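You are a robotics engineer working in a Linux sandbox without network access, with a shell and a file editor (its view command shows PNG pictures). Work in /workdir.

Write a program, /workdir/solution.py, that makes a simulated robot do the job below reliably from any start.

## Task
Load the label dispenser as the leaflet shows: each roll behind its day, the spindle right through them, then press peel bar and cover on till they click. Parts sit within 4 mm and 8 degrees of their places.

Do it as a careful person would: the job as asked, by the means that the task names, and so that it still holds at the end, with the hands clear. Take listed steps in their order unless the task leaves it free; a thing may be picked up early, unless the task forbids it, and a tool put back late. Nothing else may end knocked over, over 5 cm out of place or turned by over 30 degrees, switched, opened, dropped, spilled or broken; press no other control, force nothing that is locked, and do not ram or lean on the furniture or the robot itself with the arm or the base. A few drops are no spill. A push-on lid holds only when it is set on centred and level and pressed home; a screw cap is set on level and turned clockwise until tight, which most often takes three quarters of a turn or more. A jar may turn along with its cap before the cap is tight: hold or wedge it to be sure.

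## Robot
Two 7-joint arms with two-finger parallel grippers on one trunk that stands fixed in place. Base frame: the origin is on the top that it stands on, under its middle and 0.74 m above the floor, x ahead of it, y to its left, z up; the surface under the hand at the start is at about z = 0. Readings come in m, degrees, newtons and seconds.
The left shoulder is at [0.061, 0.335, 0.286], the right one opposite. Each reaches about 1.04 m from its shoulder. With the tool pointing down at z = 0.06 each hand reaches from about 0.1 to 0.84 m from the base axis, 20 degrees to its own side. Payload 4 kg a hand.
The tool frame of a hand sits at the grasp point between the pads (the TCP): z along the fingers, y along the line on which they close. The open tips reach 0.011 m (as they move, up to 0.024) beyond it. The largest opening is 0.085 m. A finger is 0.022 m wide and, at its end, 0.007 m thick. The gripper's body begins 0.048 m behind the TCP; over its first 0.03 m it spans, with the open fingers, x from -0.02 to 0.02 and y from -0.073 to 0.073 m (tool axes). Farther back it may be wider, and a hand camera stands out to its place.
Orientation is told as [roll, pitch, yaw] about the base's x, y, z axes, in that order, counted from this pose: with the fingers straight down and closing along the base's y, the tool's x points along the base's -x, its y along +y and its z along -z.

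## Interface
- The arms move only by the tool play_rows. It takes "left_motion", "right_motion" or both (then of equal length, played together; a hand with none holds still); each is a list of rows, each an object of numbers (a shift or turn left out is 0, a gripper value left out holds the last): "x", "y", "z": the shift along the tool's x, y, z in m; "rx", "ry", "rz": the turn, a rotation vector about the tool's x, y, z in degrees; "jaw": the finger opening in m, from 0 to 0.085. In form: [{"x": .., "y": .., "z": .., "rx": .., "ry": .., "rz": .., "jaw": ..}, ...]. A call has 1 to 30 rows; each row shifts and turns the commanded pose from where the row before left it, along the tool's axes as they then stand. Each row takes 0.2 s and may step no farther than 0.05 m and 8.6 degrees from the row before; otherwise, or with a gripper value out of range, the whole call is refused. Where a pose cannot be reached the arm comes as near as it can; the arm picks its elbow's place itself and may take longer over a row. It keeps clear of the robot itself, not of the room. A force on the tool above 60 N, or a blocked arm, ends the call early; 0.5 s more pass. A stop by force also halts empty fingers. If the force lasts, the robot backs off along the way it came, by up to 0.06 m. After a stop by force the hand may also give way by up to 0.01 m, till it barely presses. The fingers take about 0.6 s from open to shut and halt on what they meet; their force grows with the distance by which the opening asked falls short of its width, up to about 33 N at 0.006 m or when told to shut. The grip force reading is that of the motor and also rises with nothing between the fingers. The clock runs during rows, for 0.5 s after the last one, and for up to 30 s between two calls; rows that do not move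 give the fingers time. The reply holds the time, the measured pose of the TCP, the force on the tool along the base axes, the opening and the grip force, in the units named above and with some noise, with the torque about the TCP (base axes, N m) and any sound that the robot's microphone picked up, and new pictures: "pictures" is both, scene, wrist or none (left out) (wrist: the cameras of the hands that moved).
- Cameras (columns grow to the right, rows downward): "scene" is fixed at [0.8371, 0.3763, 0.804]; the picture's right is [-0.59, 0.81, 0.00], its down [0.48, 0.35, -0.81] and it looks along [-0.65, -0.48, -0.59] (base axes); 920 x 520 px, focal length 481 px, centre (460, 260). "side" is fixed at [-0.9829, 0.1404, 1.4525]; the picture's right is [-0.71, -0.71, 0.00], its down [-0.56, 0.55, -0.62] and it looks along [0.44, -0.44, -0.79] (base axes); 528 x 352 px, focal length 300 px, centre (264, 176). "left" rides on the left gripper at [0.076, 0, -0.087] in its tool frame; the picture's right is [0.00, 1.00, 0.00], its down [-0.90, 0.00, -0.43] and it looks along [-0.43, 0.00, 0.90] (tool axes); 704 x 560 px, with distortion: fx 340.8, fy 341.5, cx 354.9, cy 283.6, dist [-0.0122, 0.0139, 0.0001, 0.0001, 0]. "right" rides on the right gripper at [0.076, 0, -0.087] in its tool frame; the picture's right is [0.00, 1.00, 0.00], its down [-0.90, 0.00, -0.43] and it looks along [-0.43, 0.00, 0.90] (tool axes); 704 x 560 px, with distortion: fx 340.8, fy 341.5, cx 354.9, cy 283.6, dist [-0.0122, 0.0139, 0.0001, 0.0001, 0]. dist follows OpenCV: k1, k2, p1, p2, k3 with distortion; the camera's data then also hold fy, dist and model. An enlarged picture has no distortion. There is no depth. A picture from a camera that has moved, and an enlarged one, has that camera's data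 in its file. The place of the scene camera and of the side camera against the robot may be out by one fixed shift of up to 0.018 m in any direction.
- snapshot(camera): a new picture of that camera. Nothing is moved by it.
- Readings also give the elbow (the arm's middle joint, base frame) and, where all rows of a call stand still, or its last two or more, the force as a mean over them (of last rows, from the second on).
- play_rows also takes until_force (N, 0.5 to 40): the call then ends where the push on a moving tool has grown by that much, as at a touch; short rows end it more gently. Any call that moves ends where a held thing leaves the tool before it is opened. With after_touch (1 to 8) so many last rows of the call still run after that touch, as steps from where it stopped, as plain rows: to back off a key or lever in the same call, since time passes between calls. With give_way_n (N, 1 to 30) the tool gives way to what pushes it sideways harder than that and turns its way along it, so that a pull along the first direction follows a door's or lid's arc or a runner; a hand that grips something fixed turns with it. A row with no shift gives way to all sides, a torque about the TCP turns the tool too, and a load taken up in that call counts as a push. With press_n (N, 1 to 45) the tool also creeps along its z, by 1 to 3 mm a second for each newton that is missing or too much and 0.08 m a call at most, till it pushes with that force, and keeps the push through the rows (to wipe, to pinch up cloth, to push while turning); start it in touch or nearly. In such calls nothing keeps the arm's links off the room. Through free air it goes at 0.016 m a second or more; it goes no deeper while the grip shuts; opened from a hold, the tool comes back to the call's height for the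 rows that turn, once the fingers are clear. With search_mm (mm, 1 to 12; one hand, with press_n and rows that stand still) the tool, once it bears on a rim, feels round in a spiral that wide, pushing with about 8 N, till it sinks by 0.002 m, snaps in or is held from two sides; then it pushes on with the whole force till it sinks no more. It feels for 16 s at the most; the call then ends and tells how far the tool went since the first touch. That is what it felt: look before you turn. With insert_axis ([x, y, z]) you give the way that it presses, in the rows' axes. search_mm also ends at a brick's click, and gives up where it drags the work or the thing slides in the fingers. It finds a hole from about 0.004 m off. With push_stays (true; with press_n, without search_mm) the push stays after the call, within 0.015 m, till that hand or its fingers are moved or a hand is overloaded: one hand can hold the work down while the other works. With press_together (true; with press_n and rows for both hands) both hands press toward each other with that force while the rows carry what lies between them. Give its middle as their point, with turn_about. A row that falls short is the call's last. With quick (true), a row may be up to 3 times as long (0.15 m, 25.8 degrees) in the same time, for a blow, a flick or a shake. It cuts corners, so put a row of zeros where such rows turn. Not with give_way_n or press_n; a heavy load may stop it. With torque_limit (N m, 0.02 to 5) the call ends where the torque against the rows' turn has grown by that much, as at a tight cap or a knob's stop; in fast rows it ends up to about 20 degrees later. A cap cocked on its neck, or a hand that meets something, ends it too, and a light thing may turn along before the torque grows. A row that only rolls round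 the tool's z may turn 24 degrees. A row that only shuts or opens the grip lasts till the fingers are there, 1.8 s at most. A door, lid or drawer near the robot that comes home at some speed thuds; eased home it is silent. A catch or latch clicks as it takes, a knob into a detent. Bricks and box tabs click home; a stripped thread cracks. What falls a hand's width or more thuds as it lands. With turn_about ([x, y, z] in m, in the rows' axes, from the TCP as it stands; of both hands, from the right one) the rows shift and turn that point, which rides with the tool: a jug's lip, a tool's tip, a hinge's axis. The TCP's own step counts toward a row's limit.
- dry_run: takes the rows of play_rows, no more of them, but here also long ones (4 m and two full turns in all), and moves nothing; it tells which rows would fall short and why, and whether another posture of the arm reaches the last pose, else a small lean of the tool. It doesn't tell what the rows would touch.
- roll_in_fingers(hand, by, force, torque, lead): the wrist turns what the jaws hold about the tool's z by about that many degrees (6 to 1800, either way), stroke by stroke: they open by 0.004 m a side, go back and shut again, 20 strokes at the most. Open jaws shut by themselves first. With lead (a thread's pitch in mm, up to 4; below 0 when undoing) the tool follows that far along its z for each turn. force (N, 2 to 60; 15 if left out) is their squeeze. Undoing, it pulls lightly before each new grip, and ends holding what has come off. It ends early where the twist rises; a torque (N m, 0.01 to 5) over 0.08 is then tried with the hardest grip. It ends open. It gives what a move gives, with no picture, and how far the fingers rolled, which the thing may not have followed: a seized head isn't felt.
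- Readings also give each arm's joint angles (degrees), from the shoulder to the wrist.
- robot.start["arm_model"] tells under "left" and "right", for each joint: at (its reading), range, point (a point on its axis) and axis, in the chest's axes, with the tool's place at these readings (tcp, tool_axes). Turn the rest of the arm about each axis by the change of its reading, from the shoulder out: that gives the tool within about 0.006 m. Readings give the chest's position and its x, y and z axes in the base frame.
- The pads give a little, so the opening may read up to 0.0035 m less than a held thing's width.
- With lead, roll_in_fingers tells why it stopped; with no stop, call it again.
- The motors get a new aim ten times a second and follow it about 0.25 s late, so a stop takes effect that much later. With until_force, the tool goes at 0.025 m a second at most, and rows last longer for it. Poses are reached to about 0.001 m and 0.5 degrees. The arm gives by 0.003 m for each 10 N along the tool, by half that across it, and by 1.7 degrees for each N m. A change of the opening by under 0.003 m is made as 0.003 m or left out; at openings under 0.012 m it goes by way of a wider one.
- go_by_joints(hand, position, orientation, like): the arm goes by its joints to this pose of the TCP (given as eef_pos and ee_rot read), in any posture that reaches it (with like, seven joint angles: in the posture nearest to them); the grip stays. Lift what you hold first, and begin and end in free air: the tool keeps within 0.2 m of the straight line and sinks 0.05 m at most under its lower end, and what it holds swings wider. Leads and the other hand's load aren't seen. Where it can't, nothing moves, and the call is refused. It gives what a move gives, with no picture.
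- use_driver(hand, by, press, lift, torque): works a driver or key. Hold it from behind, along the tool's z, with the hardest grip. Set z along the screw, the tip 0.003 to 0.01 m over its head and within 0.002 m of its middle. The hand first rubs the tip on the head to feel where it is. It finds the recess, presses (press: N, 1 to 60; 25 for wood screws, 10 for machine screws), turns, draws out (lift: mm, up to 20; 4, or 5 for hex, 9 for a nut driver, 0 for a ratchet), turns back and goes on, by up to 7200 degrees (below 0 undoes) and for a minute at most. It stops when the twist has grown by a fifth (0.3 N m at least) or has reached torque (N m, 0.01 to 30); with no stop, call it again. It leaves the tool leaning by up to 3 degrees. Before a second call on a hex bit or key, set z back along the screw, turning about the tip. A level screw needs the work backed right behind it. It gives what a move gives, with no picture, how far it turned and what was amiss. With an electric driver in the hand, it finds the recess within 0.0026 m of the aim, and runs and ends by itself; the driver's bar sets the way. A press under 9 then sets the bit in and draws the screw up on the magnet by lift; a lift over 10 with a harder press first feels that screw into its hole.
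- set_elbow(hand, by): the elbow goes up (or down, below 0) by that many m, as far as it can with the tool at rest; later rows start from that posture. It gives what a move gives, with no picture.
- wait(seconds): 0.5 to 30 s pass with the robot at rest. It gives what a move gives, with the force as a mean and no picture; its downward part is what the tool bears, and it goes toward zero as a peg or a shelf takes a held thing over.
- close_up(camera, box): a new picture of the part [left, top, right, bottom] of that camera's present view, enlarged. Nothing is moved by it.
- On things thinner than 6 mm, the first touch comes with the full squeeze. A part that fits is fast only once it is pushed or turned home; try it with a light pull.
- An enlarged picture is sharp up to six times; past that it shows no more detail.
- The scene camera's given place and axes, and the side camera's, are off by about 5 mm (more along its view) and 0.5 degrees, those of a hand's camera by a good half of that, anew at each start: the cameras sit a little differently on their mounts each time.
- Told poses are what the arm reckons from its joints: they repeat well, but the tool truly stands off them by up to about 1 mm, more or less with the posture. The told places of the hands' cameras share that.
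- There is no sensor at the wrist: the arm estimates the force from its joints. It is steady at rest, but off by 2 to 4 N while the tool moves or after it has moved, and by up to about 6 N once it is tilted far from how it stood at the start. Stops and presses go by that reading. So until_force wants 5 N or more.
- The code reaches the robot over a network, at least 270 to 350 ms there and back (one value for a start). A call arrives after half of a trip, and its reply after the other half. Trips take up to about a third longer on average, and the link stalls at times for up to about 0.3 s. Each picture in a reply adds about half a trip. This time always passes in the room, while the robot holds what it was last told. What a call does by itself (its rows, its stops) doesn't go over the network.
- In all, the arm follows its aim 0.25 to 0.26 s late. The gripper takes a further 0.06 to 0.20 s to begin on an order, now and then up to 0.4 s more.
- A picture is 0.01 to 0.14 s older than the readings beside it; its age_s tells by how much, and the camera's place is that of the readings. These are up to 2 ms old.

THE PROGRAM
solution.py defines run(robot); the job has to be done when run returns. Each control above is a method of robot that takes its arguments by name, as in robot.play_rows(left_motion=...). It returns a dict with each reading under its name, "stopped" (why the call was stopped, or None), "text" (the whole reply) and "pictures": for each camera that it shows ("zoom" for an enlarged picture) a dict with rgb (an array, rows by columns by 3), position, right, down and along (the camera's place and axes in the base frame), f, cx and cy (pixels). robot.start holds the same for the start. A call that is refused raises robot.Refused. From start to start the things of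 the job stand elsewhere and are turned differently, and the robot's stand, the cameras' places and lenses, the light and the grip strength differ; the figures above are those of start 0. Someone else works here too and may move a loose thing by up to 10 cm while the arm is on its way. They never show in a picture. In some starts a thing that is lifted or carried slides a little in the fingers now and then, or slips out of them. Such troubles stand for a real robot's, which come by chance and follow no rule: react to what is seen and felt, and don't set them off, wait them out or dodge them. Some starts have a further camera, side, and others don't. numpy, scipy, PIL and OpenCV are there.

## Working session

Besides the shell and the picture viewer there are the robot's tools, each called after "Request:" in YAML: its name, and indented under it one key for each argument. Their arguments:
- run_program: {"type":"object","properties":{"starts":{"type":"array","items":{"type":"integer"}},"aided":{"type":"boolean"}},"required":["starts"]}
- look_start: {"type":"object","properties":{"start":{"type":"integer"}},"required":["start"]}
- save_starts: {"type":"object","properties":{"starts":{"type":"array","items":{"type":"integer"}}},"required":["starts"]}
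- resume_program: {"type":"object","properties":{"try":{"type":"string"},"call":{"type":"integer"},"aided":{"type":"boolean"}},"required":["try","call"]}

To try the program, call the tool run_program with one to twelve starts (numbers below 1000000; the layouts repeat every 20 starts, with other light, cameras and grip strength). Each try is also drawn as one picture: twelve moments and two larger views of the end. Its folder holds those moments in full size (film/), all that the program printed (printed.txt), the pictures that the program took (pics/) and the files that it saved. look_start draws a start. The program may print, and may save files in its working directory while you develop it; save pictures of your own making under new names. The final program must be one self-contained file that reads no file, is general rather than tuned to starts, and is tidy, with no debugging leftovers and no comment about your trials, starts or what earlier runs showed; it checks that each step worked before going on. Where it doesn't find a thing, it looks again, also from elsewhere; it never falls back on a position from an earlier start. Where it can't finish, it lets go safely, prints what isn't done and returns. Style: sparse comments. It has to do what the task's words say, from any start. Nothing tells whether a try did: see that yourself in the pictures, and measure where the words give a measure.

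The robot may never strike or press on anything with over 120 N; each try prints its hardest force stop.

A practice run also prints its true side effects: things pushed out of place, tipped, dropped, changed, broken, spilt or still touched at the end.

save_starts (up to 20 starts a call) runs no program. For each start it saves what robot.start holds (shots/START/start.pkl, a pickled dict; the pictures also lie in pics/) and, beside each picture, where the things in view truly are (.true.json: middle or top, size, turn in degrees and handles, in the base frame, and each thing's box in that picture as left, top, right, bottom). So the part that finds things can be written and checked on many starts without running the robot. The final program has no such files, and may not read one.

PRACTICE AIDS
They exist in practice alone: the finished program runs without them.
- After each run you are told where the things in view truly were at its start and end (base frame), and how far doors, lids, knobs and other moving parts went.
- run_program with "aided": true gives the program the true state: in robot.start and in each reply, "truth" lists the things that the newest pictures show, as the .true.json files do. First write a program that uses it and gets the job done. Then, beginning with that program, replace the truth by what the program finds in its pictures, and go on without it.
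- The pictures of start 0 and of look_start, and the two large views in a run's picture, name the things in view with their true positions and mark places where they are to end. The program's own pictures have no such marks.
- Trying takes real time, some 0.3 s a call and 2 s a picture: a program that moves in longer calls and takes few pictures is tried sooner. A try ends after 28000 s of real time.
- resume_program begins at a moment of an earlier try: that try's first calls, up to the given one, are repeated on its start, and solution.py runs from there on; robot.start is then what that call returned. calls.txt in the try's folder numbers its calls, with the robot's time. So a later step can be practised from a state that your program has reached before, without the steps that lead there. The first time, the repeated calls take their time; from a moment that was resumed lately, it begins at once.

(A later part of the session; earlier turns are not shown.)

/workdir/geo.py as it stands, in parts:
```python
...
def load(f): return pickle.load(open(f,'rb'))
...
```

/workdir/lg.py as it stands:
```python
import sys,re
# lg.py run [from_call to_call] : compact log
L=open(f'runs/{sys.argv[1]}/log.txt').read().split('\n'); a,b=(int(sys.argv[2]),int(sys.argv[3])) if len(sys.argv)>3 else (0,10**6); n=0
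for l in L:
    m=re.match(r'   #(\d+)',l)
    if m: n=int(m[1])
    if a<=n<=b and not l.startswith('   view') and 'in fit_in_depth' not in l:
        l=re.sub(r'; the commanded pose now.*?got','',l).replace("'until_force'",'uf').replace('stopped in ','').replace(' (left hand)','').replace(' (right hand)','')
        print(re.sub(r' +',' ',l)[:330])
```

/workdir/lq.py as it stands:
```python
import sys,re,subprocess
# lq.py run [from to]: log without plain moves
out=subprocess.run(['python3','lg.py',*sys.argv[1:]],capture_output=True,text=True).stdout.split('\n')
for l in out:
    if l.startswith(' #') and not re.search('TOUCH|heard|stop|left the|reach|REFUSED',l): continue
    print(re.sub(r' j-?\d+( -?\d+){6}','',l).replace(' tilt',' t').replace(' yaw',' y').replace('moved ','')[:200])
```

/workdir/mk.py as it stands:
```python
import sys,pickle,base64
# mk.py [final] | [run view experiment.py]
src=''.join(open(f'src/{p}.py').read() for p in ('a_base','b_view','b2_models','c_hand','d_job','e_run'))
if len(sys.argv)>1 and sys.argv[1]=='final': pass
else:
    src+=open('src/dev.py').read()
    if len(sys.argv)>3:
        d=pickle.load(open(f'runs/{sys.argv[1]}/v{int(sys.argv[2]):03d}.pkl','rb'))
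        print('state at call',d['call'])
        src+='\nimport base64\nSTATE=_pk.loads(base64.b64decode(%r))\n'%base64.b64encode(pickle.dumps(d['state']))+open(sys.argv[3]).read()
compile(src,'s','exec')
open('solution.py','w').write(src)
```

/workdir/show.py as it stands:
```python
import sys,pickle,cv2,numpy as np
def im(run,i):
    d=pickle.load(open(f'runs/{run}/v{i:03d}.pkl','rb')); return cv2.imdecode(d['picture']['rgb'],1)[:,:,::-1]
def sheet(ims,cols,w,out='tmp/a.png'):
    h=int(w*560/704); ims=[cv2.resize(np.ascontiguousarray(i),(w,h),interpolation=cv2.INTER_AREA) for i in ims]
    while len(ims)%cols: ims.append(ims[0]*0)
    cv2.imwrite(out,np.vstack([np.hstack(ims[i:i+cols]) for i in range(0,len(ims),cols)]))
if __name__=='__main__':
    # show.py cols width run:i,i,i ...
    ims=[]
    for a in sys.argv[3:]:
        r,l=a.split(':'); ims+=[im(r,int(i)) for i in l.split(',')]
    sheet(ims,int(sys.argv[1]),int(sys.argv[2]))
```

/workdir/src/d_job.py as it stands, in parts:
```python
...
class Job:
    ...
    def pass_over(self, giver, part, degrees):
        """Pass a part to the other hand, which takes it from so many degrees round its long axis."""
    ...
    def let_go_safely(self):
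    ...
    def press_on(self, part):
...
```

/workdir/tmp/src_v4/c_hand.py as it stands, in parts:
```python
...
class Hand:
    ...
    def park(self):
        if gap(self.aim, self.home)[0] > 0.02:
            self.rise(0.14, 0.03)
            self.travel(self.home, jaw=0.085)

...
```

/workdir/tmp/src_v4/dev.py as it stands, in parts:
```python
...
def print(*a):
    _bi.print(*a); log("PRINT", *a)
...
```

View /workdir/runs/044_start95/film.png

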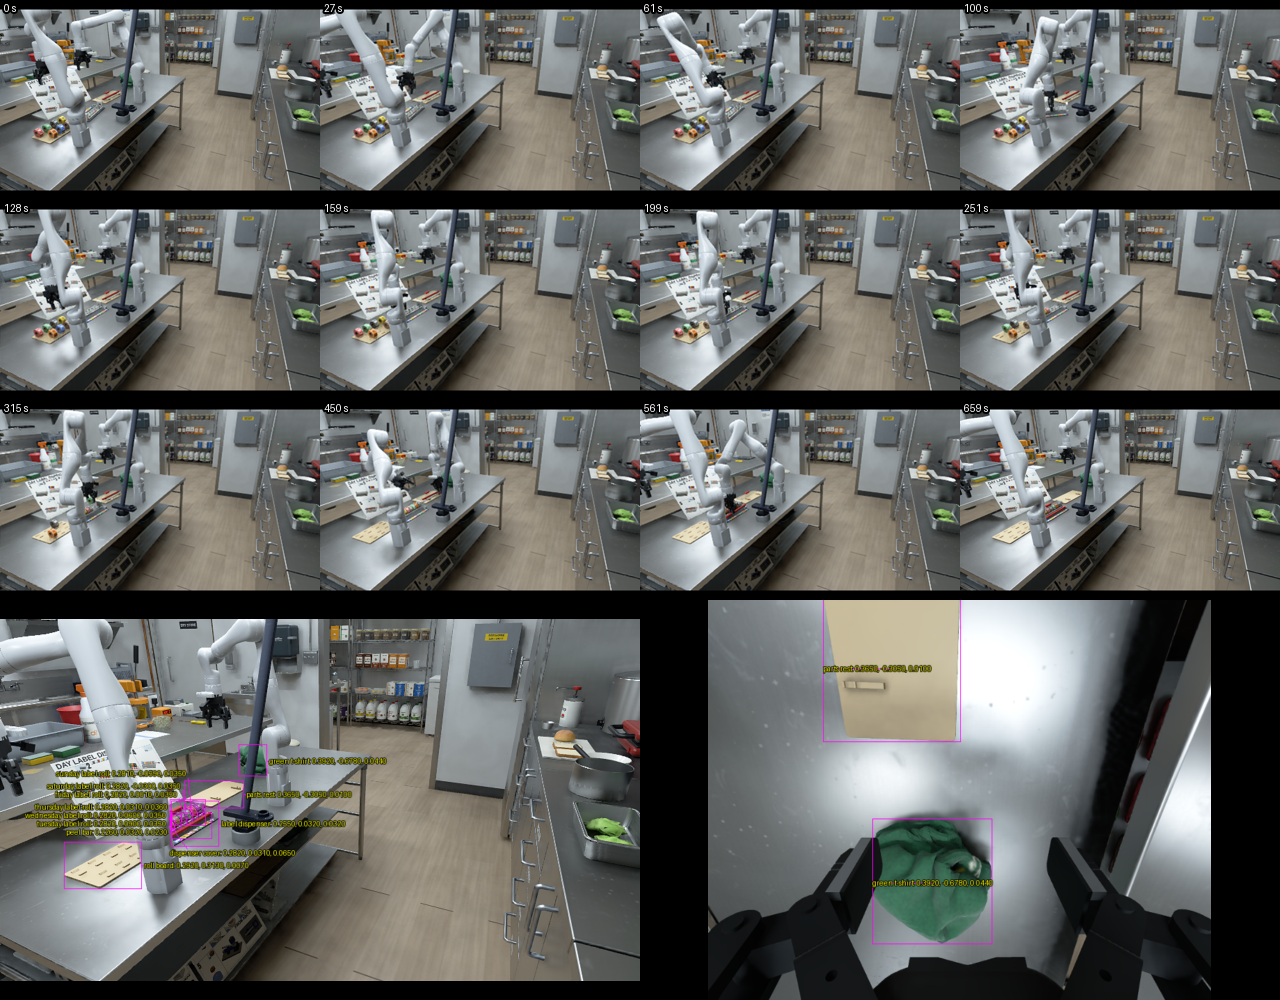

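```bash
cd /workdir && python3 lg.py 044_start83 312 362 | cut -c1-190; python3 show.py 4 400 044_start95:58,92 044_start83:83,84,86,88,89,90
```

```text
 #312 t=634 r [227.1 1.5 67. ] [-0.2, 0.2, -89.9] {uf: 7} F[1.4, 1.3, 2.6] w12.0 j56 31 -9 119 8 30 18 
fit peel bar in check_hold v[83]: [227. 25.6 51.6] yaw -89.85 tilt -0.16 slid [-0. 0.1 -2.2 0. 0. 0.1]
fit dispenser in check_dispenser v[83]: [256. 26.1 8. ] yaw -89.87 tilt 0.00 q=0.77 moved [-0.6 0.1 -0.1 0. 0. -0.1]
 #314 t=636 r [227. -1.3 66.7] [0.0, -4.1, -90.0] F[-0.4, 2.0, 0.8] w12.0 j58 32 -7 116 9 36 16 
 #315 t=637 r [226.8 -0.3 50.1] [0.0, -3.6, -89.9] {uf: 7} F[0.4, 1.8, 3.2] w12.0 j59 34 -7 117 10 32 16 
 #316 t=639 r [226.5 5.7 50.2] [0.0, -3.8, -90.0] F[0.7, -0.2, 2.8] w12.0 j59 34 -7 115 10 33 15 
 #317 t=641 r [226.6 4.8 44.1] [0.0, -1.3, -90.0] F[1.1, 0.2, 3.1] w12.0 j58 34 -7 118 10 28 16 
 #318 t=642 r [226.7 4.1 39.7] [0.1, 0.6, -89.9] {uf: 8} F[0.0, -1.0, 4.1] w12.0 j57 34 -8 120 10 24 16 
 #319 t=646 r [226.7 4.1 38.7] [0.1, 0.7, -89.9] {uf: 30} F[0.7, 0.5, 0.5] w12.0 j57 34 -8 120 10 24 16 row 11: TOUCH
 #320 t=646 r [226.7 4.2 39.2] [-0.1, 0.5, -90.0] F[0.9, -0.5, 2.8] w12.0 j57 34 -8 120 10 25 16 
 #321 t=648 r [226.5 4. 44.5] [-0.1, 0.1, -90.0] {uf: 6} F[0.3, 2.2, -0.2] w12.0 j57 34 -8 119 10 26 16 
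 #322 t=653 r [226.8 4.3 38.6] [0.0, 0.6, -89.9] {uf: 40} F[-0.8, -0.4, 4.2] w12.0 j57 34 -8 120 10 24 16 row 16: TOUCH
 #323 t=654 r [226.8 4.3 39.1] [-0.2, 0.4, -89.9] F[0.3, 0.0, 1.5] w12.0 j56 34 -8 120 10 25 16 
 #324 t=656 r [226.6 4. 44.6] [-0.2, 0.0, -89.9] {uf: 6} F[0.8, 2.3, -1.1] w12.0 j56 34 -8 119 10 27 16 
 #325 t=657 r [226.6 4. 44.4] [-0.2, -0.1, -89.9] F[0.5, 2.4, -1.0] w18.3 j56 34 -8 119 10 27 16 
 #326 t=658 r [226.5 3.6 56.3] [-0.2, -0.1, -89.9] F[0.6, 0.9, -0.7] w18.3 j56 32 -9 119 10 29 17 
 #327 t=660 r [227. 3.7 119.6] [0.0, 0.2, -89.9] F[-0.4, 2.3, 0.4] w18.3 j54 24 -12 115 7 40 19 
 #328 t=661 r [226.3 26.4 125.3] [-0.1, 0.1, -89.9] F[0.8, 1.3, -0.1] w0.0 j55 26 -12 111 7 42 17 
 #329 t=665 r [226.6 26.1 61.5] [-0.1, 0.1, -89.9] {uf: 7} F[0.7, 1.1, 1.8] w0.0 j57 33 -10 115 10 32 15 
 #330 t=669 r [226.9 26.3 53.8] [-0.1, 0.0, -89.9] {uf: 40} F[-0.7, 0.2, 2.0] w0.0 j57 34 -9 115 10 30 15 row 19: TOUCH
 #331 t=671 r [227.2 26.3 62.4] [0.0, 0.1, -89.9] F[-0.5, 1.6, 1.0] w0.0 j57 33 -10 115 10 32 15 
 #332 t=672 r [226.4 25.3 129.8] [0.0, 0.1, -89.9] F[0.7, 0.0, -0.9] w0.0 j54 25 -13 111 8 43 17 
PRINT peel bar: it does not click
 #333 t=674 r [226.2 26.2 139.7] [-0.1, 0.1, -89.9] F[0.4, 1.1, -1.4] w0.0 j54 24 -13 110 7 45 17 
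 #334 t=676 r [236.4 9.2 169.5] [-0.1, 20.5, -90.1] F[-0.4, 1.8, -0.1] w85.2 j29 13 -27 126 -13 24 46 
fit dispenser in see_dispenser v[84]: [256. 25.7 8.2] yaw -89.86 tilt 0.00 q=0.69 moved [ 0.5 -0. 0.2 0. 0. 0. ]
 #336 t=678 r [306.9 -4.1 172.5] [-30.6, 22.6, -102.6] F[-1.0, 1.9, -1.0] w85.2 j5 34 -30 106 -24 54 67 
fit peel bar in inspect v[85]: [226.5 25.4 21.7] yaw -89.93 tilt -0.09 q=0.87 moved [ 0.6 -0.1 -1.4 -0. 0.1 -0.1]
 #338 t=681 r [236.6 16.7 193.8] [-3.6, 18.5, -91.4] F[0.3, 2.4, 1.1] w85.2 j28 13 -27 120 -12 35 43 
fit peel bar in inspect v[85, 86]: [226.3 25.9 21.5] yaw -89.83 tilt 0.21 rolled 0 q=0.92
fit peel bar in inspect v[85, 86]: [227. 25.9 22.8] yaw -89.89 tilt 0.05 rolled 90 q=0.69
 #340 t=688 r [225.9 55.8 113.4] [-0.2, 0.0, -89.9] F[0.4, 1.1, 1.5] w21.6 j56 30 -14 107 10 43 13 
 #341 t=690 r [225.6 55.4 78.2] [-0.2, 0.0, -89.9] {uf: 7} F[-0.4, 2.0, 2.4] w21.6 j56 34 -13 109 12 38 12 
fit peel bar in grasp v[87]: [226.8 27.1 23.2] yaw -89.87 tilt -0.07 q=0.94 moved [-1.2 0.5 1.6 -0. 0.1 -0. ]
 #343 t=693 r [226.6 57.2 40.4] [-0.2, 0.0, -89.9] {uf: 7} F[-0.5, 2.4, 2.4] w21.6 j58 38 -12 110 13 32 11 
fit peel bar in grasp v[88]: [226.5 26.9 24.1] yaw -89.87 tilt -0.07 q=0.96 moved [ 0.2 -0.3 0.9 0. 0. 0. ]
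 #345 t=695 r [226.7 57.3 40.8] [-0.1, 0.0, -89.9] F[0.4, 2.6, 0.6] w12.0 j58 38 -12 110 13 32 10 
 #346 t=697 r [226.9 57.4 52.8] [-0.1, 0.1, -89.9] F[0.4, 2.8, -1.4] w12.0 j57 37 -12 110 13 34 11 
 #347 t=698 r [227.3 57.3 93.9] [-0.1, 0.1, -89.9] F[1.4, 1.9, -0.8] w12.0 j56 32 -14 108 11 40 12 
 #348 t=700 r [227.1 57.3 93.4] [-0.2, 0.1, -89.9] F[1.3, 2.0, -0.8] w12.0 j56 32 -14 108 11 40 12 
 #349 t=701 r [226.9 55.8 93.4] [-0.1, 0.1, -89.9] F[1.5, 2.0, 1.2] w12.0 j56 32 -14 108 11 40 12 
 #350 t=703 r [227.2 55.6 69.3] [-0.2, 0.1, -89.9] {uf: 7} F[0.2, 1.4, 1.9] w12.0 j56 35 -13 109 12 36 11 
fit peel bar in check_hold v[89]: [227.1 24.7 52.6] yaw -89.84 tilt -0.18 slid [ 0.1 0.1 -0. 0. 0. 0. ]
fit dispenser in check_dispenser v[89]: [255.4 26.4 8.4] yaw -89.74 tilt 0.00 q=0.72 moved [-0.7 -0.6 0.2 0. 0. 0.1]
 #352 t=705 r [226.3 54.4 64.6] [-0.1, -3.9, -89.9] F[0.1, 1.1, 0.4] w12.0 j58 37 -12 106 13 41 10 
 #353 t=707 r [225.6 53.8 46.5] [-0.1, -3.9, -90.0] {uf: 7} F[1.3, 2.3, 1.3] w12.0 j59 39 -11 107 14 38 9 
 #354 t=709 r [225.7 59.1 46.9] [-0.2, -4.1, -89.9] F[1.7, -2.6, 2.8] w12.0 j59 39 -11 105 14 39 9 
 #355 t=710 r [225.7 58.3 43.5] [-0.3, -1.8, -89.9] F[1.3, -2.7, 1.5] w12.0 j58 39 -12 108 14 35 10 
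 #356 t=711 r [225.9 57.9 41.1] [-0.4, -0.1, -89.9] {uf: 8} F[1.6, -2.3, 5.0] w12.0 j57 38 -12 110 14 32 10 
 #357 t=714 r [225.8 58.1 40.8] [-0.2, -0.4, -89.9] {uf: 30} F[1.1, -0.7, 1.3] w12.0 j58 38 -12 109 14 33 10 row 11: TOUCH
 #358 t=715 r [225.8 58.1 40.8] [-0.2, -0.3, -89.9] F[1.5, 0.5, 2.3] w12.0 j58 38 -12 110 14 33 10 
 #359 t=718 r [225.2 58.1 45.7] [-0.2, -0.5, -89.9] {uf: 6} F[1.3, -1.1, -0.3] w12.0 j58 38 -12 109 14 33 10 row 7: TOUCH
 #360 t=720 r [225.6 59. 46. ] [-0.4, 0.0, -89.9] F[0.9, 1.9, 0.6] w17.7 j57 38 -12 109 13 33 10 
 #361 t=721 r [225.5 58.9 58. ] [-0.4, 0.0, -89.9] F[1.4, 0.9, 0.6] w17.7 j57 36 -13 109 13 35 11 
 #362 t=723 r [225.5 59. 120.5] [-0.4, 0.0, -90.0] F[0.3, 0.0, 0.5] w17.7 j55 30 -16 106 10 45 13 
```

View /workdir/tmp/a.png

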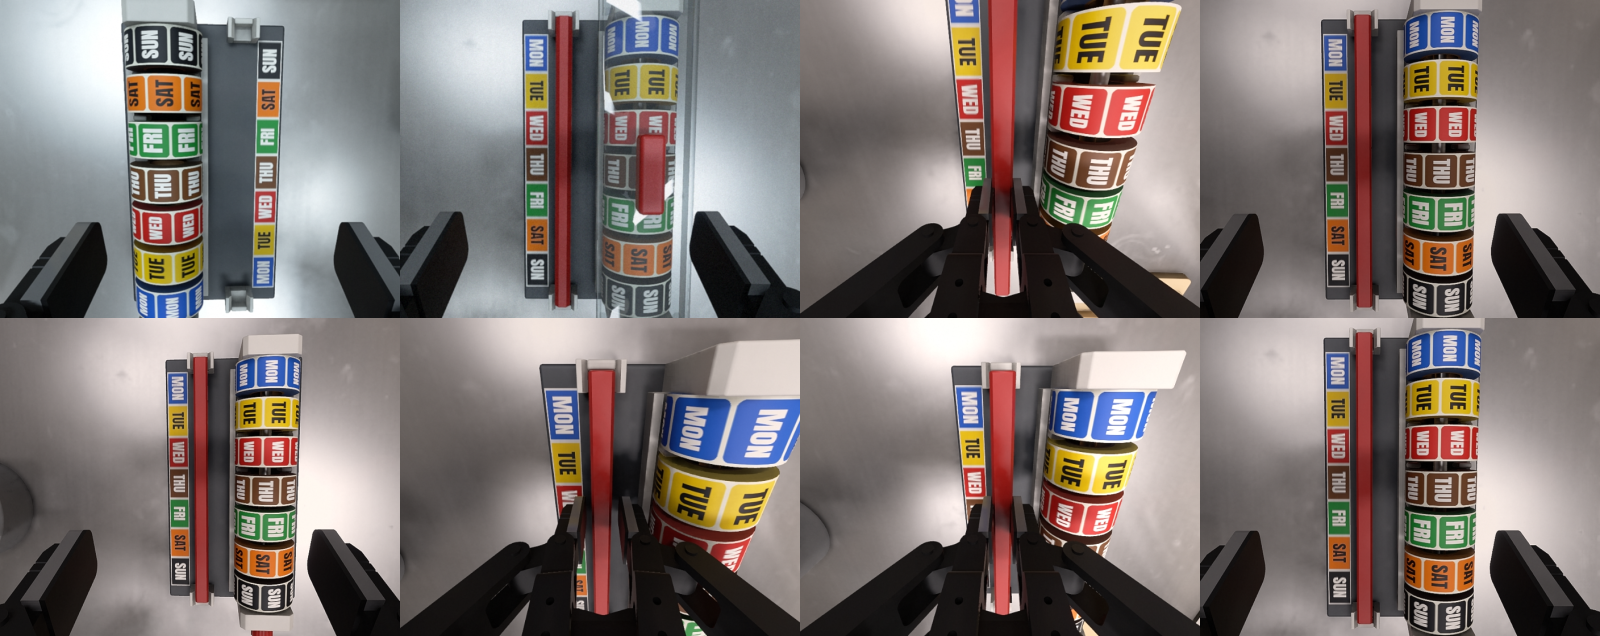

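```bash
cd /workdir && for d in runs/*/; do f=$d/log.txt; [ -f $f ] || continue; n=$(grep -c "heard.*snap" $f); b=$(grep -c "peel bar in sits" $f); r=$(grep "peel bar in inspect" $f | grep -c "rolled 90 q=\(0.9\|1\)"); p=$(grep -c "peel bar in check_hold" $f); s=$(grep -c "PRINT peel bar" $f); [ $p -gt 0 ] && echo "$d snaps $n sits $b rolled90 $r holds $p troubles $s"; done | grep -v "snaps 2 sits 1 rolled90 0 holds 1 troubles 0"; grep -h -o "heard[^|]*" runs/04[24]*/log.txt | sort | uniq -c
```

```text
runs/017_start0/ snaps 1 sits 1 rolled90 0 holds 1 troubles 0
runs/018_start3/ snaps 2 sits 1 rolled90 0 holds 2 troubles 1
runs/020_start0/ snaps 1 sits 1 rolled90 0 holds 1 troubles 0
runs/020_start2/ snaps 2 sits 1 rolled90 0 holds 2 troubles 1
runs/021_start9/ snaps 0 sits 0 rolled90 0 holds 3 troubles 0
runs/022_start9/ snaps 0 sits 0 rolled90 0 holds 1 troubles 0
runs/023_start9/ snaps 0 sits 0 rolled90 0 holds 6 troubles 0
runs/025_start14/ snaps 3 sits 1 rolled90 0 holds 1 troubles 0
runs/027_start9/ snaps 0 sits 0 rolled90 0 holds 1 troubles 0
runs/028_start9/ snaps 1 sits 1 rolled90 1 holds 3 troubles 0
runs/036_start20/ snaps 0 sits 0 rolled90 0 holds 5 troubles 5
runs/036_start36/ snaps 2 sits 1 rolled90 0 holds 5 troubles 4
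runs/041_start12/ snaps 1 sits 1 rolled90 0 holds 1 troubles 0
runs/042_start54/ snaps 1 sits 1 rolled90 0 holds 1 troubles 0
runs/042_start78/ snaps 3 sits 1 rolled90 0 holds 2 troubles 1
runs/044_start83/ snaps 1 sits 1 rolled90 1 holds 3 troubles 2
runs/044_start95/ snaps 2 sits 1 rolled90 0 holds 1 troubles 1
      1 heard: pop
      4 heard: snap
     33 heard: snap 
```

```bash
cd /workdir && python3 show.py 4 450 044_start83:71,72,74,76,77,79,80,82; cat > tmp/x.py <<'E'
def experiment(job, robot):
    for h in job.hands: h.aim = h.pose
    pick = job.pick
    def pick2(part):
        hand = pick(part)
        return job.pass_over(hand, part, 180)
    job.pick = pick2
    job.press_on(job.bar)
    job.let_go_safely(); job.left.park(); job.right.park()
E
python3 mk.py 044_start83 84 tmp/x.py; ls shots/0/pics | head; python3 - <<'E'
import json,glob
for f in glob.glob('/workdir/shots/0/pics/*scene.true.json'):
    d=json.load(open(f))
    for t in (d if isinstance(d,list) else d.get('things',d)):
        if 'bar' in str(t.get('name')) or 'cover' in str(t.get('name')): print(t)
E
```

```text
state at call 335
000_left.json
000_left.png
000_left.true.json
000_right.json
000_right.png
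000_right.true.json
000_scene.json
000_scene.png
000_scene.true.json
000_side.json
{'name': 'peel bar', 'centre': [0.347, -0.32, 0.023], 'size': [0.224, 0.012, 0.014], 'yaw': -91.0, 'tilt': 0, 'foot_top_z': [0.016, 0.03], 'box': [306, 300, 377, 347]}
{'name': 'dispenser cover', 'centre': [0.414, -0.321, 0.025], 'size': [0.241, 0.063, 0.034], 'yaw': -91.0, 'tilt': 0, 'foot_top_z': [0.008, 0.043], 'box': [272, 309, 365, 377]}
```

View /workdir/tmp/a.png

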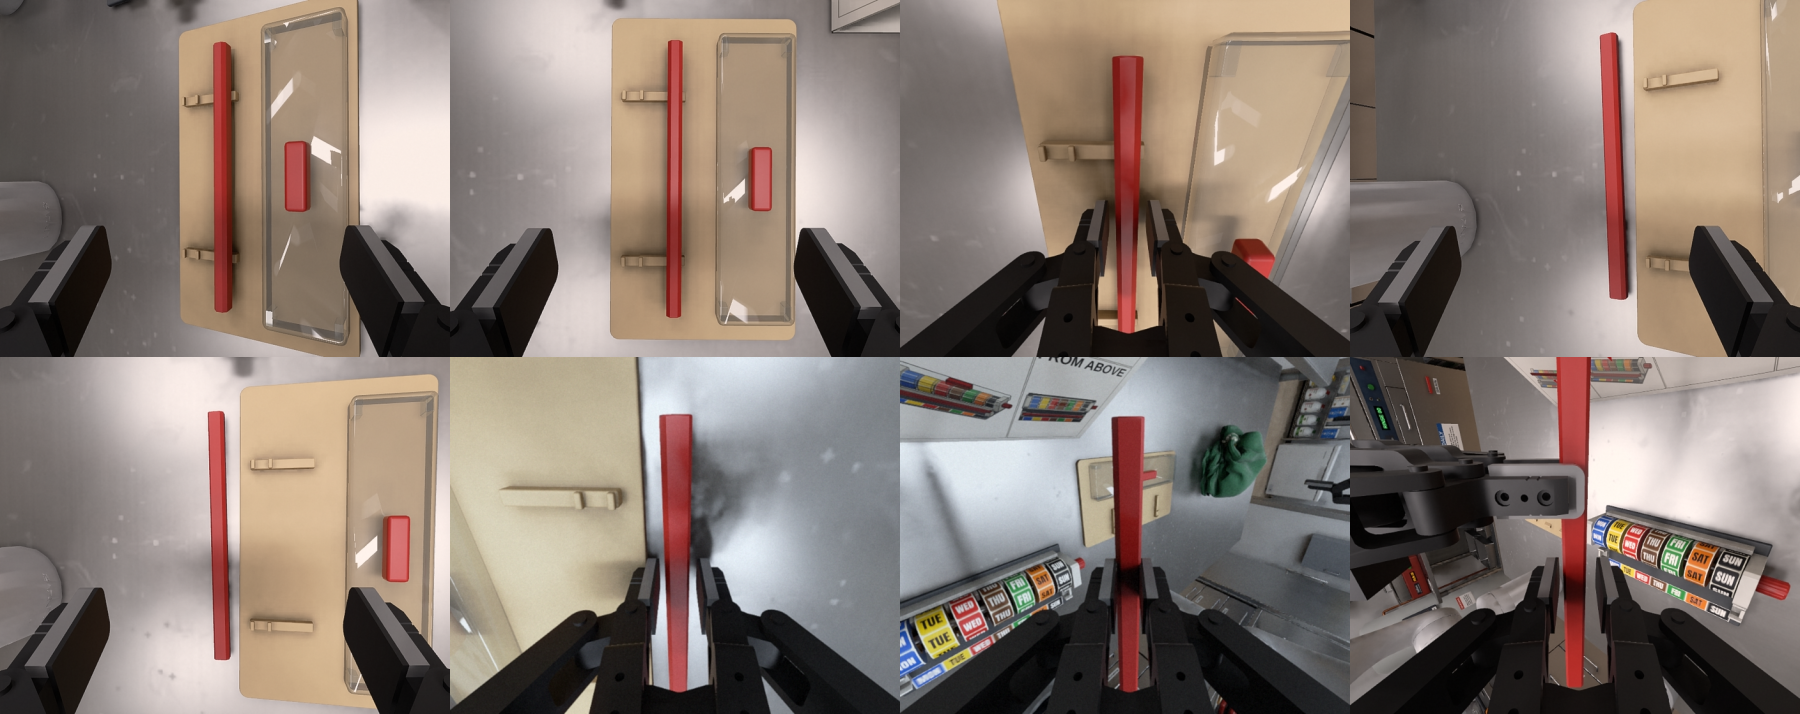

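Request:
resume_program:
  try: "044_start83"
  call: 335
  aided: true

```text
start 83: the program ran to its end; ended at 777 s after 48 calls; force stops 0; side effects: none; picture: runs/045_start83/film.png
truly, at the start (base frame, m): label dispenser middle [0.285, 0.023, 0.032], turned 128.0 degrees; monday label roll middle [0.248, 0.315, 0.034], turned -3.0 degrees; tuesday label roll middle [0.33, 0.227, 0.034], turned -3.0 degrees; wednesday label roll middle [0.338, 0.395, 0.034], turned -3.0 degrees; thursday label roll middle [0.246, 0.259, 0.034], turned -3.0 degrees; friday label roll middle [0.336, 0.339, 0.034], turned -3.0 degrees; saturday label roll middle [0.251, 0.371, 0.034], turned -3.0 degrees; sunday label roll middle [0.333, 0.283, 0.034], turned -3.0 degrees; roll spindle middle [0.308, -0.284, 0.021], turned 180.0 degrees; peel bar middle [0.342, -0.282, 0.023], turned -90.0 degrees; dispenser cover middle [0.409, -0.283, 0.025], turned -90.0 degrees; roll board middle [0.291, 0.313, 0.007], turned -93.0 degrees; label dispenser leaflet middle [0.576, 0.057, 0.133], turned -90.0 degrees; parts rest middle [0.367, -0.282, 0.01], turned -90.0 degrees; rinse pipe middle [0.52, 0.4, -0.155], turned -90.0 degrees
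truly, at the end (base frame, m): label dispenser middle [0.255, 0.026, 0.032], turned -90.0 degrees; monday label roll middle [0.282, 0.117, 0.036], turned 0.0 degrees; tuesday label roll middle [0.282, 0.087, 0.035], turned 180.0 degrees; wednesday label roll middle [0.282, 0.057, 0.035], turned 180.0 degrees; thursday label roll middle [0.282, 0.026, 0.035], turned 0.0 degrees; friday label roll middle [0.282, -0.003, 0.035], turned 180.0 degrees; saturday label roll middle [0.282, -0.034, 0.035], turned 0.0 degrees; sunday label roll middle [0.282, -0.063, 0.035], turned 180.0 degrees; roll spindle middle [0.282, 0.012, 0.034], turned -180.0 degrees; peel bar middle [0.226, 0.026, 0.023], turned -90.0 degrees; dispenser cover middle [0.409, -0.283, 0.025], turned -90.0 degrees; green t-shirt middle [0.392, -0.677, 0.044], its own corners (two of the hem, then the upper outer ends) [[0.297, -0.687, 0.005], [0.402, -0.658, 0.002], [0.312, -0.807, 0.012], [0.322, -0.617, 0.001]], the middle of its top edge [0.503, -0.71, 0.005], 12% lying open; parts rest middle [0.367, -0.282, 0.01], turned -90.0 degrees; roll board middle [0.293, 0.313, 0.007], turned -93.0 degrees; rinse pipe middle [0.52, 0.4, -0.155], turned -90.0 degrees; end bung middle [0.395, 0.507, -0.165], turned -180.0 degrees
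truly, parts that move: brown delivery carton back wall turns from 90 (shut) to 0 (open) degrees: 178 at the start, 178 to 178 on the way, 178 at the end; brown delivery carton back bottom flap turns from 90 (shut) to 0 (open) degrees: 0 at the start, 0 to 0 on the way, 0 at the end; brown delivery carton left wall turns from 90 (shut) to 0 (open) degrees: 2 at the start, 2 to 2 on the way, 2 at the end; brown delivery carton left bottom flap turns from 90 (shut) to 0 (open) degrees: 0 at the start, 0 to 0 on the way, 0 at the end
```

```bash
cd /workdir && python3 lg.py 045_start83 | cut -c1-190; python3 - <<'E'
from offline import *
for f in sorted(glob.glob('runs/045_start83/v*.pkl')):
    d=pickle.load(open(f,'rb')); print(f[-8:],d['truth'].get('peel bar'))
E
```

```text
 #3 t=680 r [306.2 -3.4 172.8] [-30.2, 22.3, -102.6] F[0.4, 2.0, -0.7] w85.2 j6 33 -30 106 -24 53 66 
fit peel bar in inspect v[1]: [226.5 25.6 22. ] yaw -89.87 tilt 0.02 q=0.89 moved [ 0.4 -0. -1.1 0. -0. 0. ]
 #5 t=682 r [236.3 16.7 193.9] [-3.7, 18.5, -91.3] F[-0.2, 0.7, -0.1] w85.2 j28 13 -28 120 -12 35 43 
fit peel bar in inspect v[1, 2]: [226.3 25.7 21.8] yaw -89.86 tilt 0.11 rolled 0 q=0.94
 #7 t=686 r [226. 55.2 113.5] [0.1, -0.1, -89.8] F[-0.1, 2.3, 1.3] w21.9 j56 30 -14 107 11 43 13 
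 #8 t=688 r [225.8 55.1 78.5] [0.1, 0.0, -89.8] {uf: 7} F[0.4, 0.6, 2.1] w21.6 j57 34 -13 109 12 37 11 
fit peel bar in grasp v[3]: [226.5 26.9 23.5] yaw -89.87 tilt -0.05 q=0.93 moved [-1.2 0.2 1.7 -0. 0.1 -0. ]
 #10 t=691 r [227.3 56.7 40.3] [0.1, 0.0, -89.8] {uf: 7} F[1.4, 1.1, 0.9] w21.6 j58 38 -12 110 14 32 10 
fit peel bar in grasp v[4]: [226.3 26.9 24.3] yaw -89.89 tilt -0.06 q=0.96 moved [ 0. -0.2 0.8 0. 0. -0. ]
 #12 t=693 r [226.8 56.7 40.6] [0.1, 0.0, -89.8] F[0.1, 2.1, 0.9] w12.0 j58 38 -11 110 14 32 10 
 #13 t=694 r [227.3 56.8 52.9] [0.1, 0.1, -89.8] F[-0.2, 1.5, 0.4] w12.0 j57 37 -12 110 13 33 10 
 #14 t=696 r [226.9 56.6 93.8] [0.1, 0.1, -89.8] F[0.9, 1.4, 0.1] w12.0 j56 32 -14 108 12 40 12 
 #15 t=698 r [226.3 56.6 180.5] [0.1, 0.1, -89.8] F[0.5, 3.0, -0.6] w12.0 j54 24 -17 102 8 54 15 
 #16 t=701 r [410.1 -0.7 260.7] [0.1, 0.1, -89.8] F[0.5, 2.2, 1.3] w12.0 j34 26 -13 81 6 72 41 
 #17 t=706 r [409.3 0. 261.3] [-0.3, 0.3, -179.7] F[1.5, 1.9, 0.4] w12.0 j47 25 5 82 -2 72 -40 
 #18 t=711 r [410.4 -0.8 260.8] [-90.0, 0.0, 179.9] F[-1.3, 1.0, -5.5] w12.0 j-8 48 -15 124 -90 78 82 
fit peel bar in check_hold v[5]: [379.3 13.3 258.3] yaw 179.83 tilt 0.07 slid [ 0.4 0.1 -0.2 0. -0. -0.1]
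 #20 t=717 l [355. 104.2 260.7] [89.7, -0.2, 180.0] F[-1.6, -2.3, -1.0] w21.6 j-14 46 2 133 -74 91 89 
 #21 t=719 l [355.1 69. 260.5] [89.7, -0.1, -180.0] {uf: 7} F[-1.8, 0.1, -0.3] w21.6 j-9 46 0 134 -80 89 90 
fit peel bar in grasp v[6]: [378.9 16.8 259.5] yaw 179.85 tilt 0.12 q=0.75 moved [ 1.4 -1.2 1.3 -0. 0. -0. ]
 #23 t=722 l [354.3 30.5 260.1] [89.7, -0.1, 180.0] {uf: 7} F[-1.0, -0.5, -1.2] w21.6 j-4 46 -3 135 -87 87 91 
fit peel bar in grasp v[7]: [378.9 16.7 259.6] yaw 179.86 tilt 0.10 q=0.80 moved [-0. 0.1 -0.1 -0. 0. -0. ]
 #25 t=724 l [354.3 30.8 260.1] [89.7, -0.1, -180.0] F[-1.3, -0.3, -1.4] w12.0 j-4 46 -3 135 -87 87 91 
 #26 t=725 r [410.2 -0.8 260.9] [-90.0, 0.0, 179.9] F[-0.9, 0.8, -4.4] w31.5 j-8 48 -15 124 -90 78 82 
 #27 t=727 r [409.9 -81.2 260.7] [-89.9, 0.0, 179.8] F[-1.2, 2.7, -3.2] w31.5 j-18 48 -11 124 -78 83 80 
 #28 t=732 r [ 449.9 -450. 279.1] [0.0, 0.2, -90.0] F[1.5, 2.2, 2.1] w85.2 j-17 15 0 93 0 70 107 
 #29 t=737 l [354.8 30.2 260.2] [0.0, 0.3, -180.0] F[-0.9, -0.8, -0.9] w12.0 j47 17 2 94 0 68 -44 
 #30 t=739 l [294.2 30.1 180. ] [0.1, 0.2, 180.0] F[-0.9, 1.1, 0.1] w12.0 j52 18 0 110 0 51 -51 
 #31 t=744 l [226.1 30.3 180. ] [-0.2, 0.1, 90.2] F[1.0, 0.1, -1.4] w12.0 j45 15 -19 115 6 49 21 
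 #32 t=745 l [226.4 50.3 180.4] [-0.2, 0.2, 90.3] F[-1.3, -1.2, -1.2] w12.0 j43 13 -19 118 5 48 24 
 #33 t=751 l [226.4 50.2 66.8] [-0.2, 0.1, 90.2] {uf: 7} F[-1.0, -0.1, 1.1] w12.0 j48 27 -13 127 14 25 15 
fit peel bar in check_hold v[8]: [227.7 26.1 50.3] yaw -89.51 tilt 0.09 slid [-0. -0.2 -3. 0. 0. 0.3]
fit dispenser in check_dispenser v[8]: [257.7 26.9 8.2] yaw -89.77 tilt 0.00 q=1.00 moved [-0.8 1.7 0.2 0. 0. 0.1]
 #35 t=753 l [228.9 48.8 65.6] [-0.2, 4.4, 90.1] F[-0.4, 0.4, -1.1] w12.0 j45 27 -15 130 14 19 18 
 #36 t=755 l [229.5 49.2 48.4] [-0.2, 4.3, 90.2] {uf: 7} F[-0.8, 0.0, -0.5] w12.0 j46 29 -12 131 15 16 17 
 #37 t=756 l [229.1 52.8 48.7] [-0.3, 4.8, 90.1] F[0.5, -4.8, -1.2] w12.0 j46 29 -12 132 15 15 17 
 #38 t=758 l [228.7 51.7 44.9] [-0.3, 2.2, 89.7] F[-1.0, -4.0, 0.9] w12.0 j49 30 -11 130 16 18 16 
 #39 t=759 l [228.2 51.3 42.1] [-0.2, 1.0, 89.9] {uf: 8} F[-2.8, -2.5, 2.7] w12.0 j50 31 -10 129 16 19 15 
 #40 t=762 l [227. 50.8 37.5] [-0.1, 1.4, 90.0] {uf: 30} F[-0.1, -1.9, 0.3] w12.0 j50 32 -10 129 16 17 15 heard: snap | row 12: TOUCH
 #41 t=764 l [227. 50.8 37.5] [-0.1, 1.4, 90.0] F[-0.3, -1.7, 0.3] w12.0 j50 32 -10 129 16 17 15 
 #42 t=765 l [227. 50.8 37.5] [-0.1, 1.4, 90.0] F[0.1, -1.5, 0.1] w18.3 j50 32 -10 129 16 17 15 
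 #43 t=767 l [226.7 51.3 49.9] [-0.1, 1.4, 90.0] F[-1.1, 0.2, -2.9] w18.3 j49 30 -12 129 15 20 15 
 #44 t=768 l [226.7 53. 112.2] [-0.2, 1.4, 90.0] F[0.2, -0.2, -2.2] w18.3 j43 20 -18 126 10 33 20 
 #45 t=769 l [227.5 53.8 119.1] [-0.1, 1.4, 90.0] F[-1.1, -0.4, 0.0] w18.3 j43 19 -18 125 10 34 21 
 #46 t=771 l [244.6 30.4 170.5] [2.8, 17.1, 90.8] F[-0.7, 0.8, -2.9] w85.2 j19 13 -31 126 -12 31 49 
fit dispenser in see_dispenser v[9]: [257.9 27.4 8.1] yaw -89.71 tilt 0.00 q=0.89 moved [-0.5 0.2 0.1 0. 0. 0.1]
fit peel bar in sits v[9]: [228.2 27.5 22.5] yaw -89.64 tilt 0.39 q=0.96 moved [-0.2 -0.3 -0.7 -0. -0.4 0.1]
 #48 t=777 l [449.2 452.9 272.3] [0.1, 1.0, 89.8] F[-1.0, 0.6, -0.8] w85.2 j-25 16 -8 94 1 70 106 
cpu 3 s

v001.pkl {'name': 'peel bar', 'centre': [0.226, 0.027, 0.023], 'size': [0.224, 0.012, 0.014], 'yaw': 90.0, 'tilt': 180, 'foot_top_z': [0.016, 0.03]}
v002.pkl {'name': 'peel bar', 'centre': [0.226, 0.027, 0.023], 'size': [0.224, 0.012, 0.014], 'yaw': 90.0, 'tilt': 180, 'foot_top_z': [0.016, 0.03]}
v003.pkl {'name': 'peel bar', 'centre': [0.226, 0.027, 0.023], 'size': [0.224, 0.012, 0.014], 'yaw': 90.0, 'tilt': 180, 'foot_top_z': [0.016, 0.03]}
v004.pkl {'name': 'peel bar', 'centre': [0.226, 0.027, 0.023], 'size': [0.224, 0.012, 0.014], 'yaw': 90.0, 'tilt': 180, 'foot_top_z': [0.016, 0.03]}
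v005.pkl {'name': 'peel bar', 'centre': [0.38, 0.017, 0.261], 'size': [0.224, 0.012, 0.014], 'yaw': 0.0, 'tilt': 90, 'foot_top_z': [0.255, 0.267]}
v006.pkl {'name': 'peel bar', 'centre': [0.38, 0.017, 0.261], 'size': [0.224, 0.012, 0.014], 'yaw': 0.0, 'tilt': 90, 'foot_top_z': [0.255, 0.267]}
v007.pkl {'name': 'peel bar', 'centre': [0.38, 0.017, 0.261], 'size': [0.224, 0.012, 0.014], 'yaw': 0.0, 'tilt': 90, 'foot_top_z': [0.255, 0.267]}
v008.pkl {'name': 'peel bar', 'centre': [0.226, 0.026, 0.051], 'size': [0.224, 0.012, 0.014], 'yaw': -90.0, 'tilt': 3, 'foot_top_z': [0.039, 0.064]}
v009.pkl {'name': 'peel bar', 'centre': [0.226, 0.026, 0.023], 'size': [0.224, 0.012, 0.014], 'yaw': -90.0, 'tilt': 0, 'foot_top_z': [0.016, 0.03]}
```

```bash
cd /workdir && for r in 017_start0 020_start0; do echo $r; grep -n "uf\|until_force': [346]0\?}" runs/$r/log.txt | grep "until_force': \(30\|40\|6\)}" | tail -8 | cut -c1-220; done; ls tmp/*.png | head -50; grep -l "close_up" runs/00[1-3]*/calls.txt; ls runs/001*/pics | head -30
```

```text
017_start0
113:   #89 t=506 r [226.5   0.8  41. ] [0.1, -0.1, -90.1] {'until_force': 30} F[-1.0, 0.1, 0.0] w12.1 j67 34 5 120 -6 25 33 heard: snap | stopped in row 10 (right hand): TOUCH; the commanded pose now lies on the row's li
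020_start0
155:   #115 t=240 l [281.1  -3.   44.8] [0.3, -1.5, 90.7] {'until_force': 6} F[-0.3, 3.7, 4.0] w51.7 j54 36 -3 113 5 32 28 
185:   #137 t=276 l [282.  -32.9  48.3] [0.1, 0.8, 90.6] {'until_force': 6} F[-1.3, 3.0, 2.2] w52.0 j52 37 -7 110 7 32 24 stopped in row 12 (left hand): TOUCH; the commanded pose now lies on the row's line, as far along 
215:   #159 t=314 l [281.2 -63.1  47.2] [0.2, 0.0, 90.2] {'until_force': 6} F[-1.3, 2.8, 2.0] w51.7 j56 39 -6 104 6 36 23 stopped in row 12 (left hand): TOUCH; the commanded pose now lies on the row's line, as far along 
245:   #181 t=351 l [283.1 -94.5  64.2] [0.3, 1.2, 90.3] {'until_force': 6} F[0.1, 0.6, 0.9] w51.7 j57 39 -5 99 4 40 24 stopped in row 9 (left hand): TOUCH; the commanded pose now lies on the row's line, as far along as 
246:   #182 t=353 l [283.3 -95.   64.3] [0.2, 1.4, 90.3] {'until_force': 6} F[0.0, 0.2, 0.9] w51.7 j57 39 -5 99 4 40 24 stopped in row 2 (left hand): TOUCH; the commanded pose now lies on the row's line, as far along as 
281:   #209 t=405 l [281.8 -90.5  51.8] [0.1, -0.7, 90.1] {'until_force': 6} F[-1.0, -0.4, 1.6] w52.4 j58 41 -6 98 6 40 22 stopped in row 12 (left hand): TOUCH; the commanded pose now lies on the row's line, as far along
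311:   #231 t=444 l [ 283.2 -122.3   49.4] [-0.3, 1.3, 90.2] {'until_force': 6} F[0.7, 2.5, -0.2] w52.0 j61 43 -3 94 3 40 23 stopped in row 12 (left hand): TOUCH; the commanded pose now lies on the row's line, as far alo
558:   #440 t=774 r [226.2   0.7  43.2] [0.0, -0.2, -90.3] {'until_force': 30} F[-1.9, -3.9, 0.8] w12.1 j68 33 6 120 -8 26 34 heard: snap | stopped in row 10 (right hand): TOUCH; the commanded pose now lies on the row's 
tmp/a.png
tmp/b.png
tmp/c.png
tmp/d.png
tmp/sc0.png
tmp/sc1.png
tmp/sc2.png
tmp/sc3.png
tmp/sc4.png
runs/002_start0/calls.txt
runs/003_start0/calls.txtls: cannot access 'runs/001*/pics': No such file or directory
```

```bash
cd /workdir && ls runs | head -8; ls runs/002_start0/pics runs/003_start0/pics | head -50; python3 lq.py 017_start0 | tail -12; python3 lq.py 020_start0 | tail -12
```

```text
002_start0
003_start0
004_start0
005_start1
006_start1
006_start11
006_start13
006_start16
runs/002_start0/pics:
000_left.json
000_left.png
000_right.json
000_right.png
000_scene.json
000_scene.png
000_side.json
000_side.png
003_left.json
003_left.png
004_zoom.json
004_zoom.png
005_zoom.json
005_zoom.png
007_zoom.json
007_zoom.png
008_zoom.json
008_zoom.png
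010_left.json
010_left.png
013_left.json
013_left.png
015_right.json
015_right.png

runs/003_start0/pics:
000_left.json
000_left.png
000_right.json
000_right.png
000_scene.json
000_scene.png
000_side.json
000_side.png
003_zoom.json
003_zoom.png
004_zoom.json
004_zoom.png
005_zoom.json
005_zoom.png
006_zoom.json
006_zoom.png
008_zoom.json
008_zoom.png
009_zoom.json
009_zoom.png
010_zoom.json
010_zoom.png
011_zoom.json
 self.travel(pose, jaw=None if self.held else 0.085)
 ~~~~~~~~~~~^^^^^^^^^^^^^^^^^^^^^^^^^^^^^^^^^^^^^^^^
 File "solution.py", line 790, in travel
 self.play(self.route(goal, pace), jaw)
 ~~~~~~~~~^^^^^^^^^^^^^^^^^^^^^^^^^^^^^
 File "solution.py", line 742, in play
 raise Failed(f"the {self.name} arm did not get there")
<run_path>.Failed: the right arm did not get there

cpu 4 s


fit dispenser in see_dispenser v[127]: [256.1 -29.8 8. ] y -90.12 t 0.00 q=0.72 [ 0. 0.1 -0. 0. 0. -0. ]
fit cover in inspect v[128]: [412.9 -99.1 14.3] y -89.14 t -6.36 q=0.66 [ 3.2 -0.6 4.8 0. -0.1 -1.3]
fit cover in inspect v[128, 129]: [ 412.9 -102.9 13.2] y -89.36 t -16.96 q=0.86 [ 3.9 -0.1 -0.6 -0. 10.6 -0.2]
fit cover in grasp v[130]: [ 412.8 -102.2 13. ] y -89.66 t -16.94 q=0.78 [-0.6 -0.1 -0.4 -0. -0. -0.3]
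 #548 t=937 r [ 413.1 -113.9 48.7] [-0.2, 17.1, -89.2] {uf: 7} F[-0.5, 1.0, -0.8] w30.8 row 5: TOUCH
 #549 t=938 r [ 412.2 -111.7 44. ] [-0.1, 17.0, -89.7] {uf: 7} F[-1.3, -0.1, -0.3] w31.1 row 3: TOUCH
PRINT cover: the fingers met something
PRINT Not done: cover
 #551 t=944 r [ 449.8 -450.6 280.3] [0.2, 0.1, -90.1] F[-0.1, 0.1, -1.0] w84.8 heard: thud
cpu 41 s
```

```bash
cd /workdir && python3 - <<'E'
import cv2,numpy as np
ims=[cv2.imread(f'runs/{r}/pics/{n}_zoom.png') for r,n in (('002_start0','004'),('002_start0','005'),('002_start0','007'),('002_start0','008'),('003_start0','003'),('003_start0','004'))]
ims=[cv2.resize(i,(600,477)) for i in ims]
cv2.imwrite('tmp/a.png',np.vstack([np.hstack(ims[:3]),np.hstack(ims[3:])]))
E
```

```text
(no output)
```

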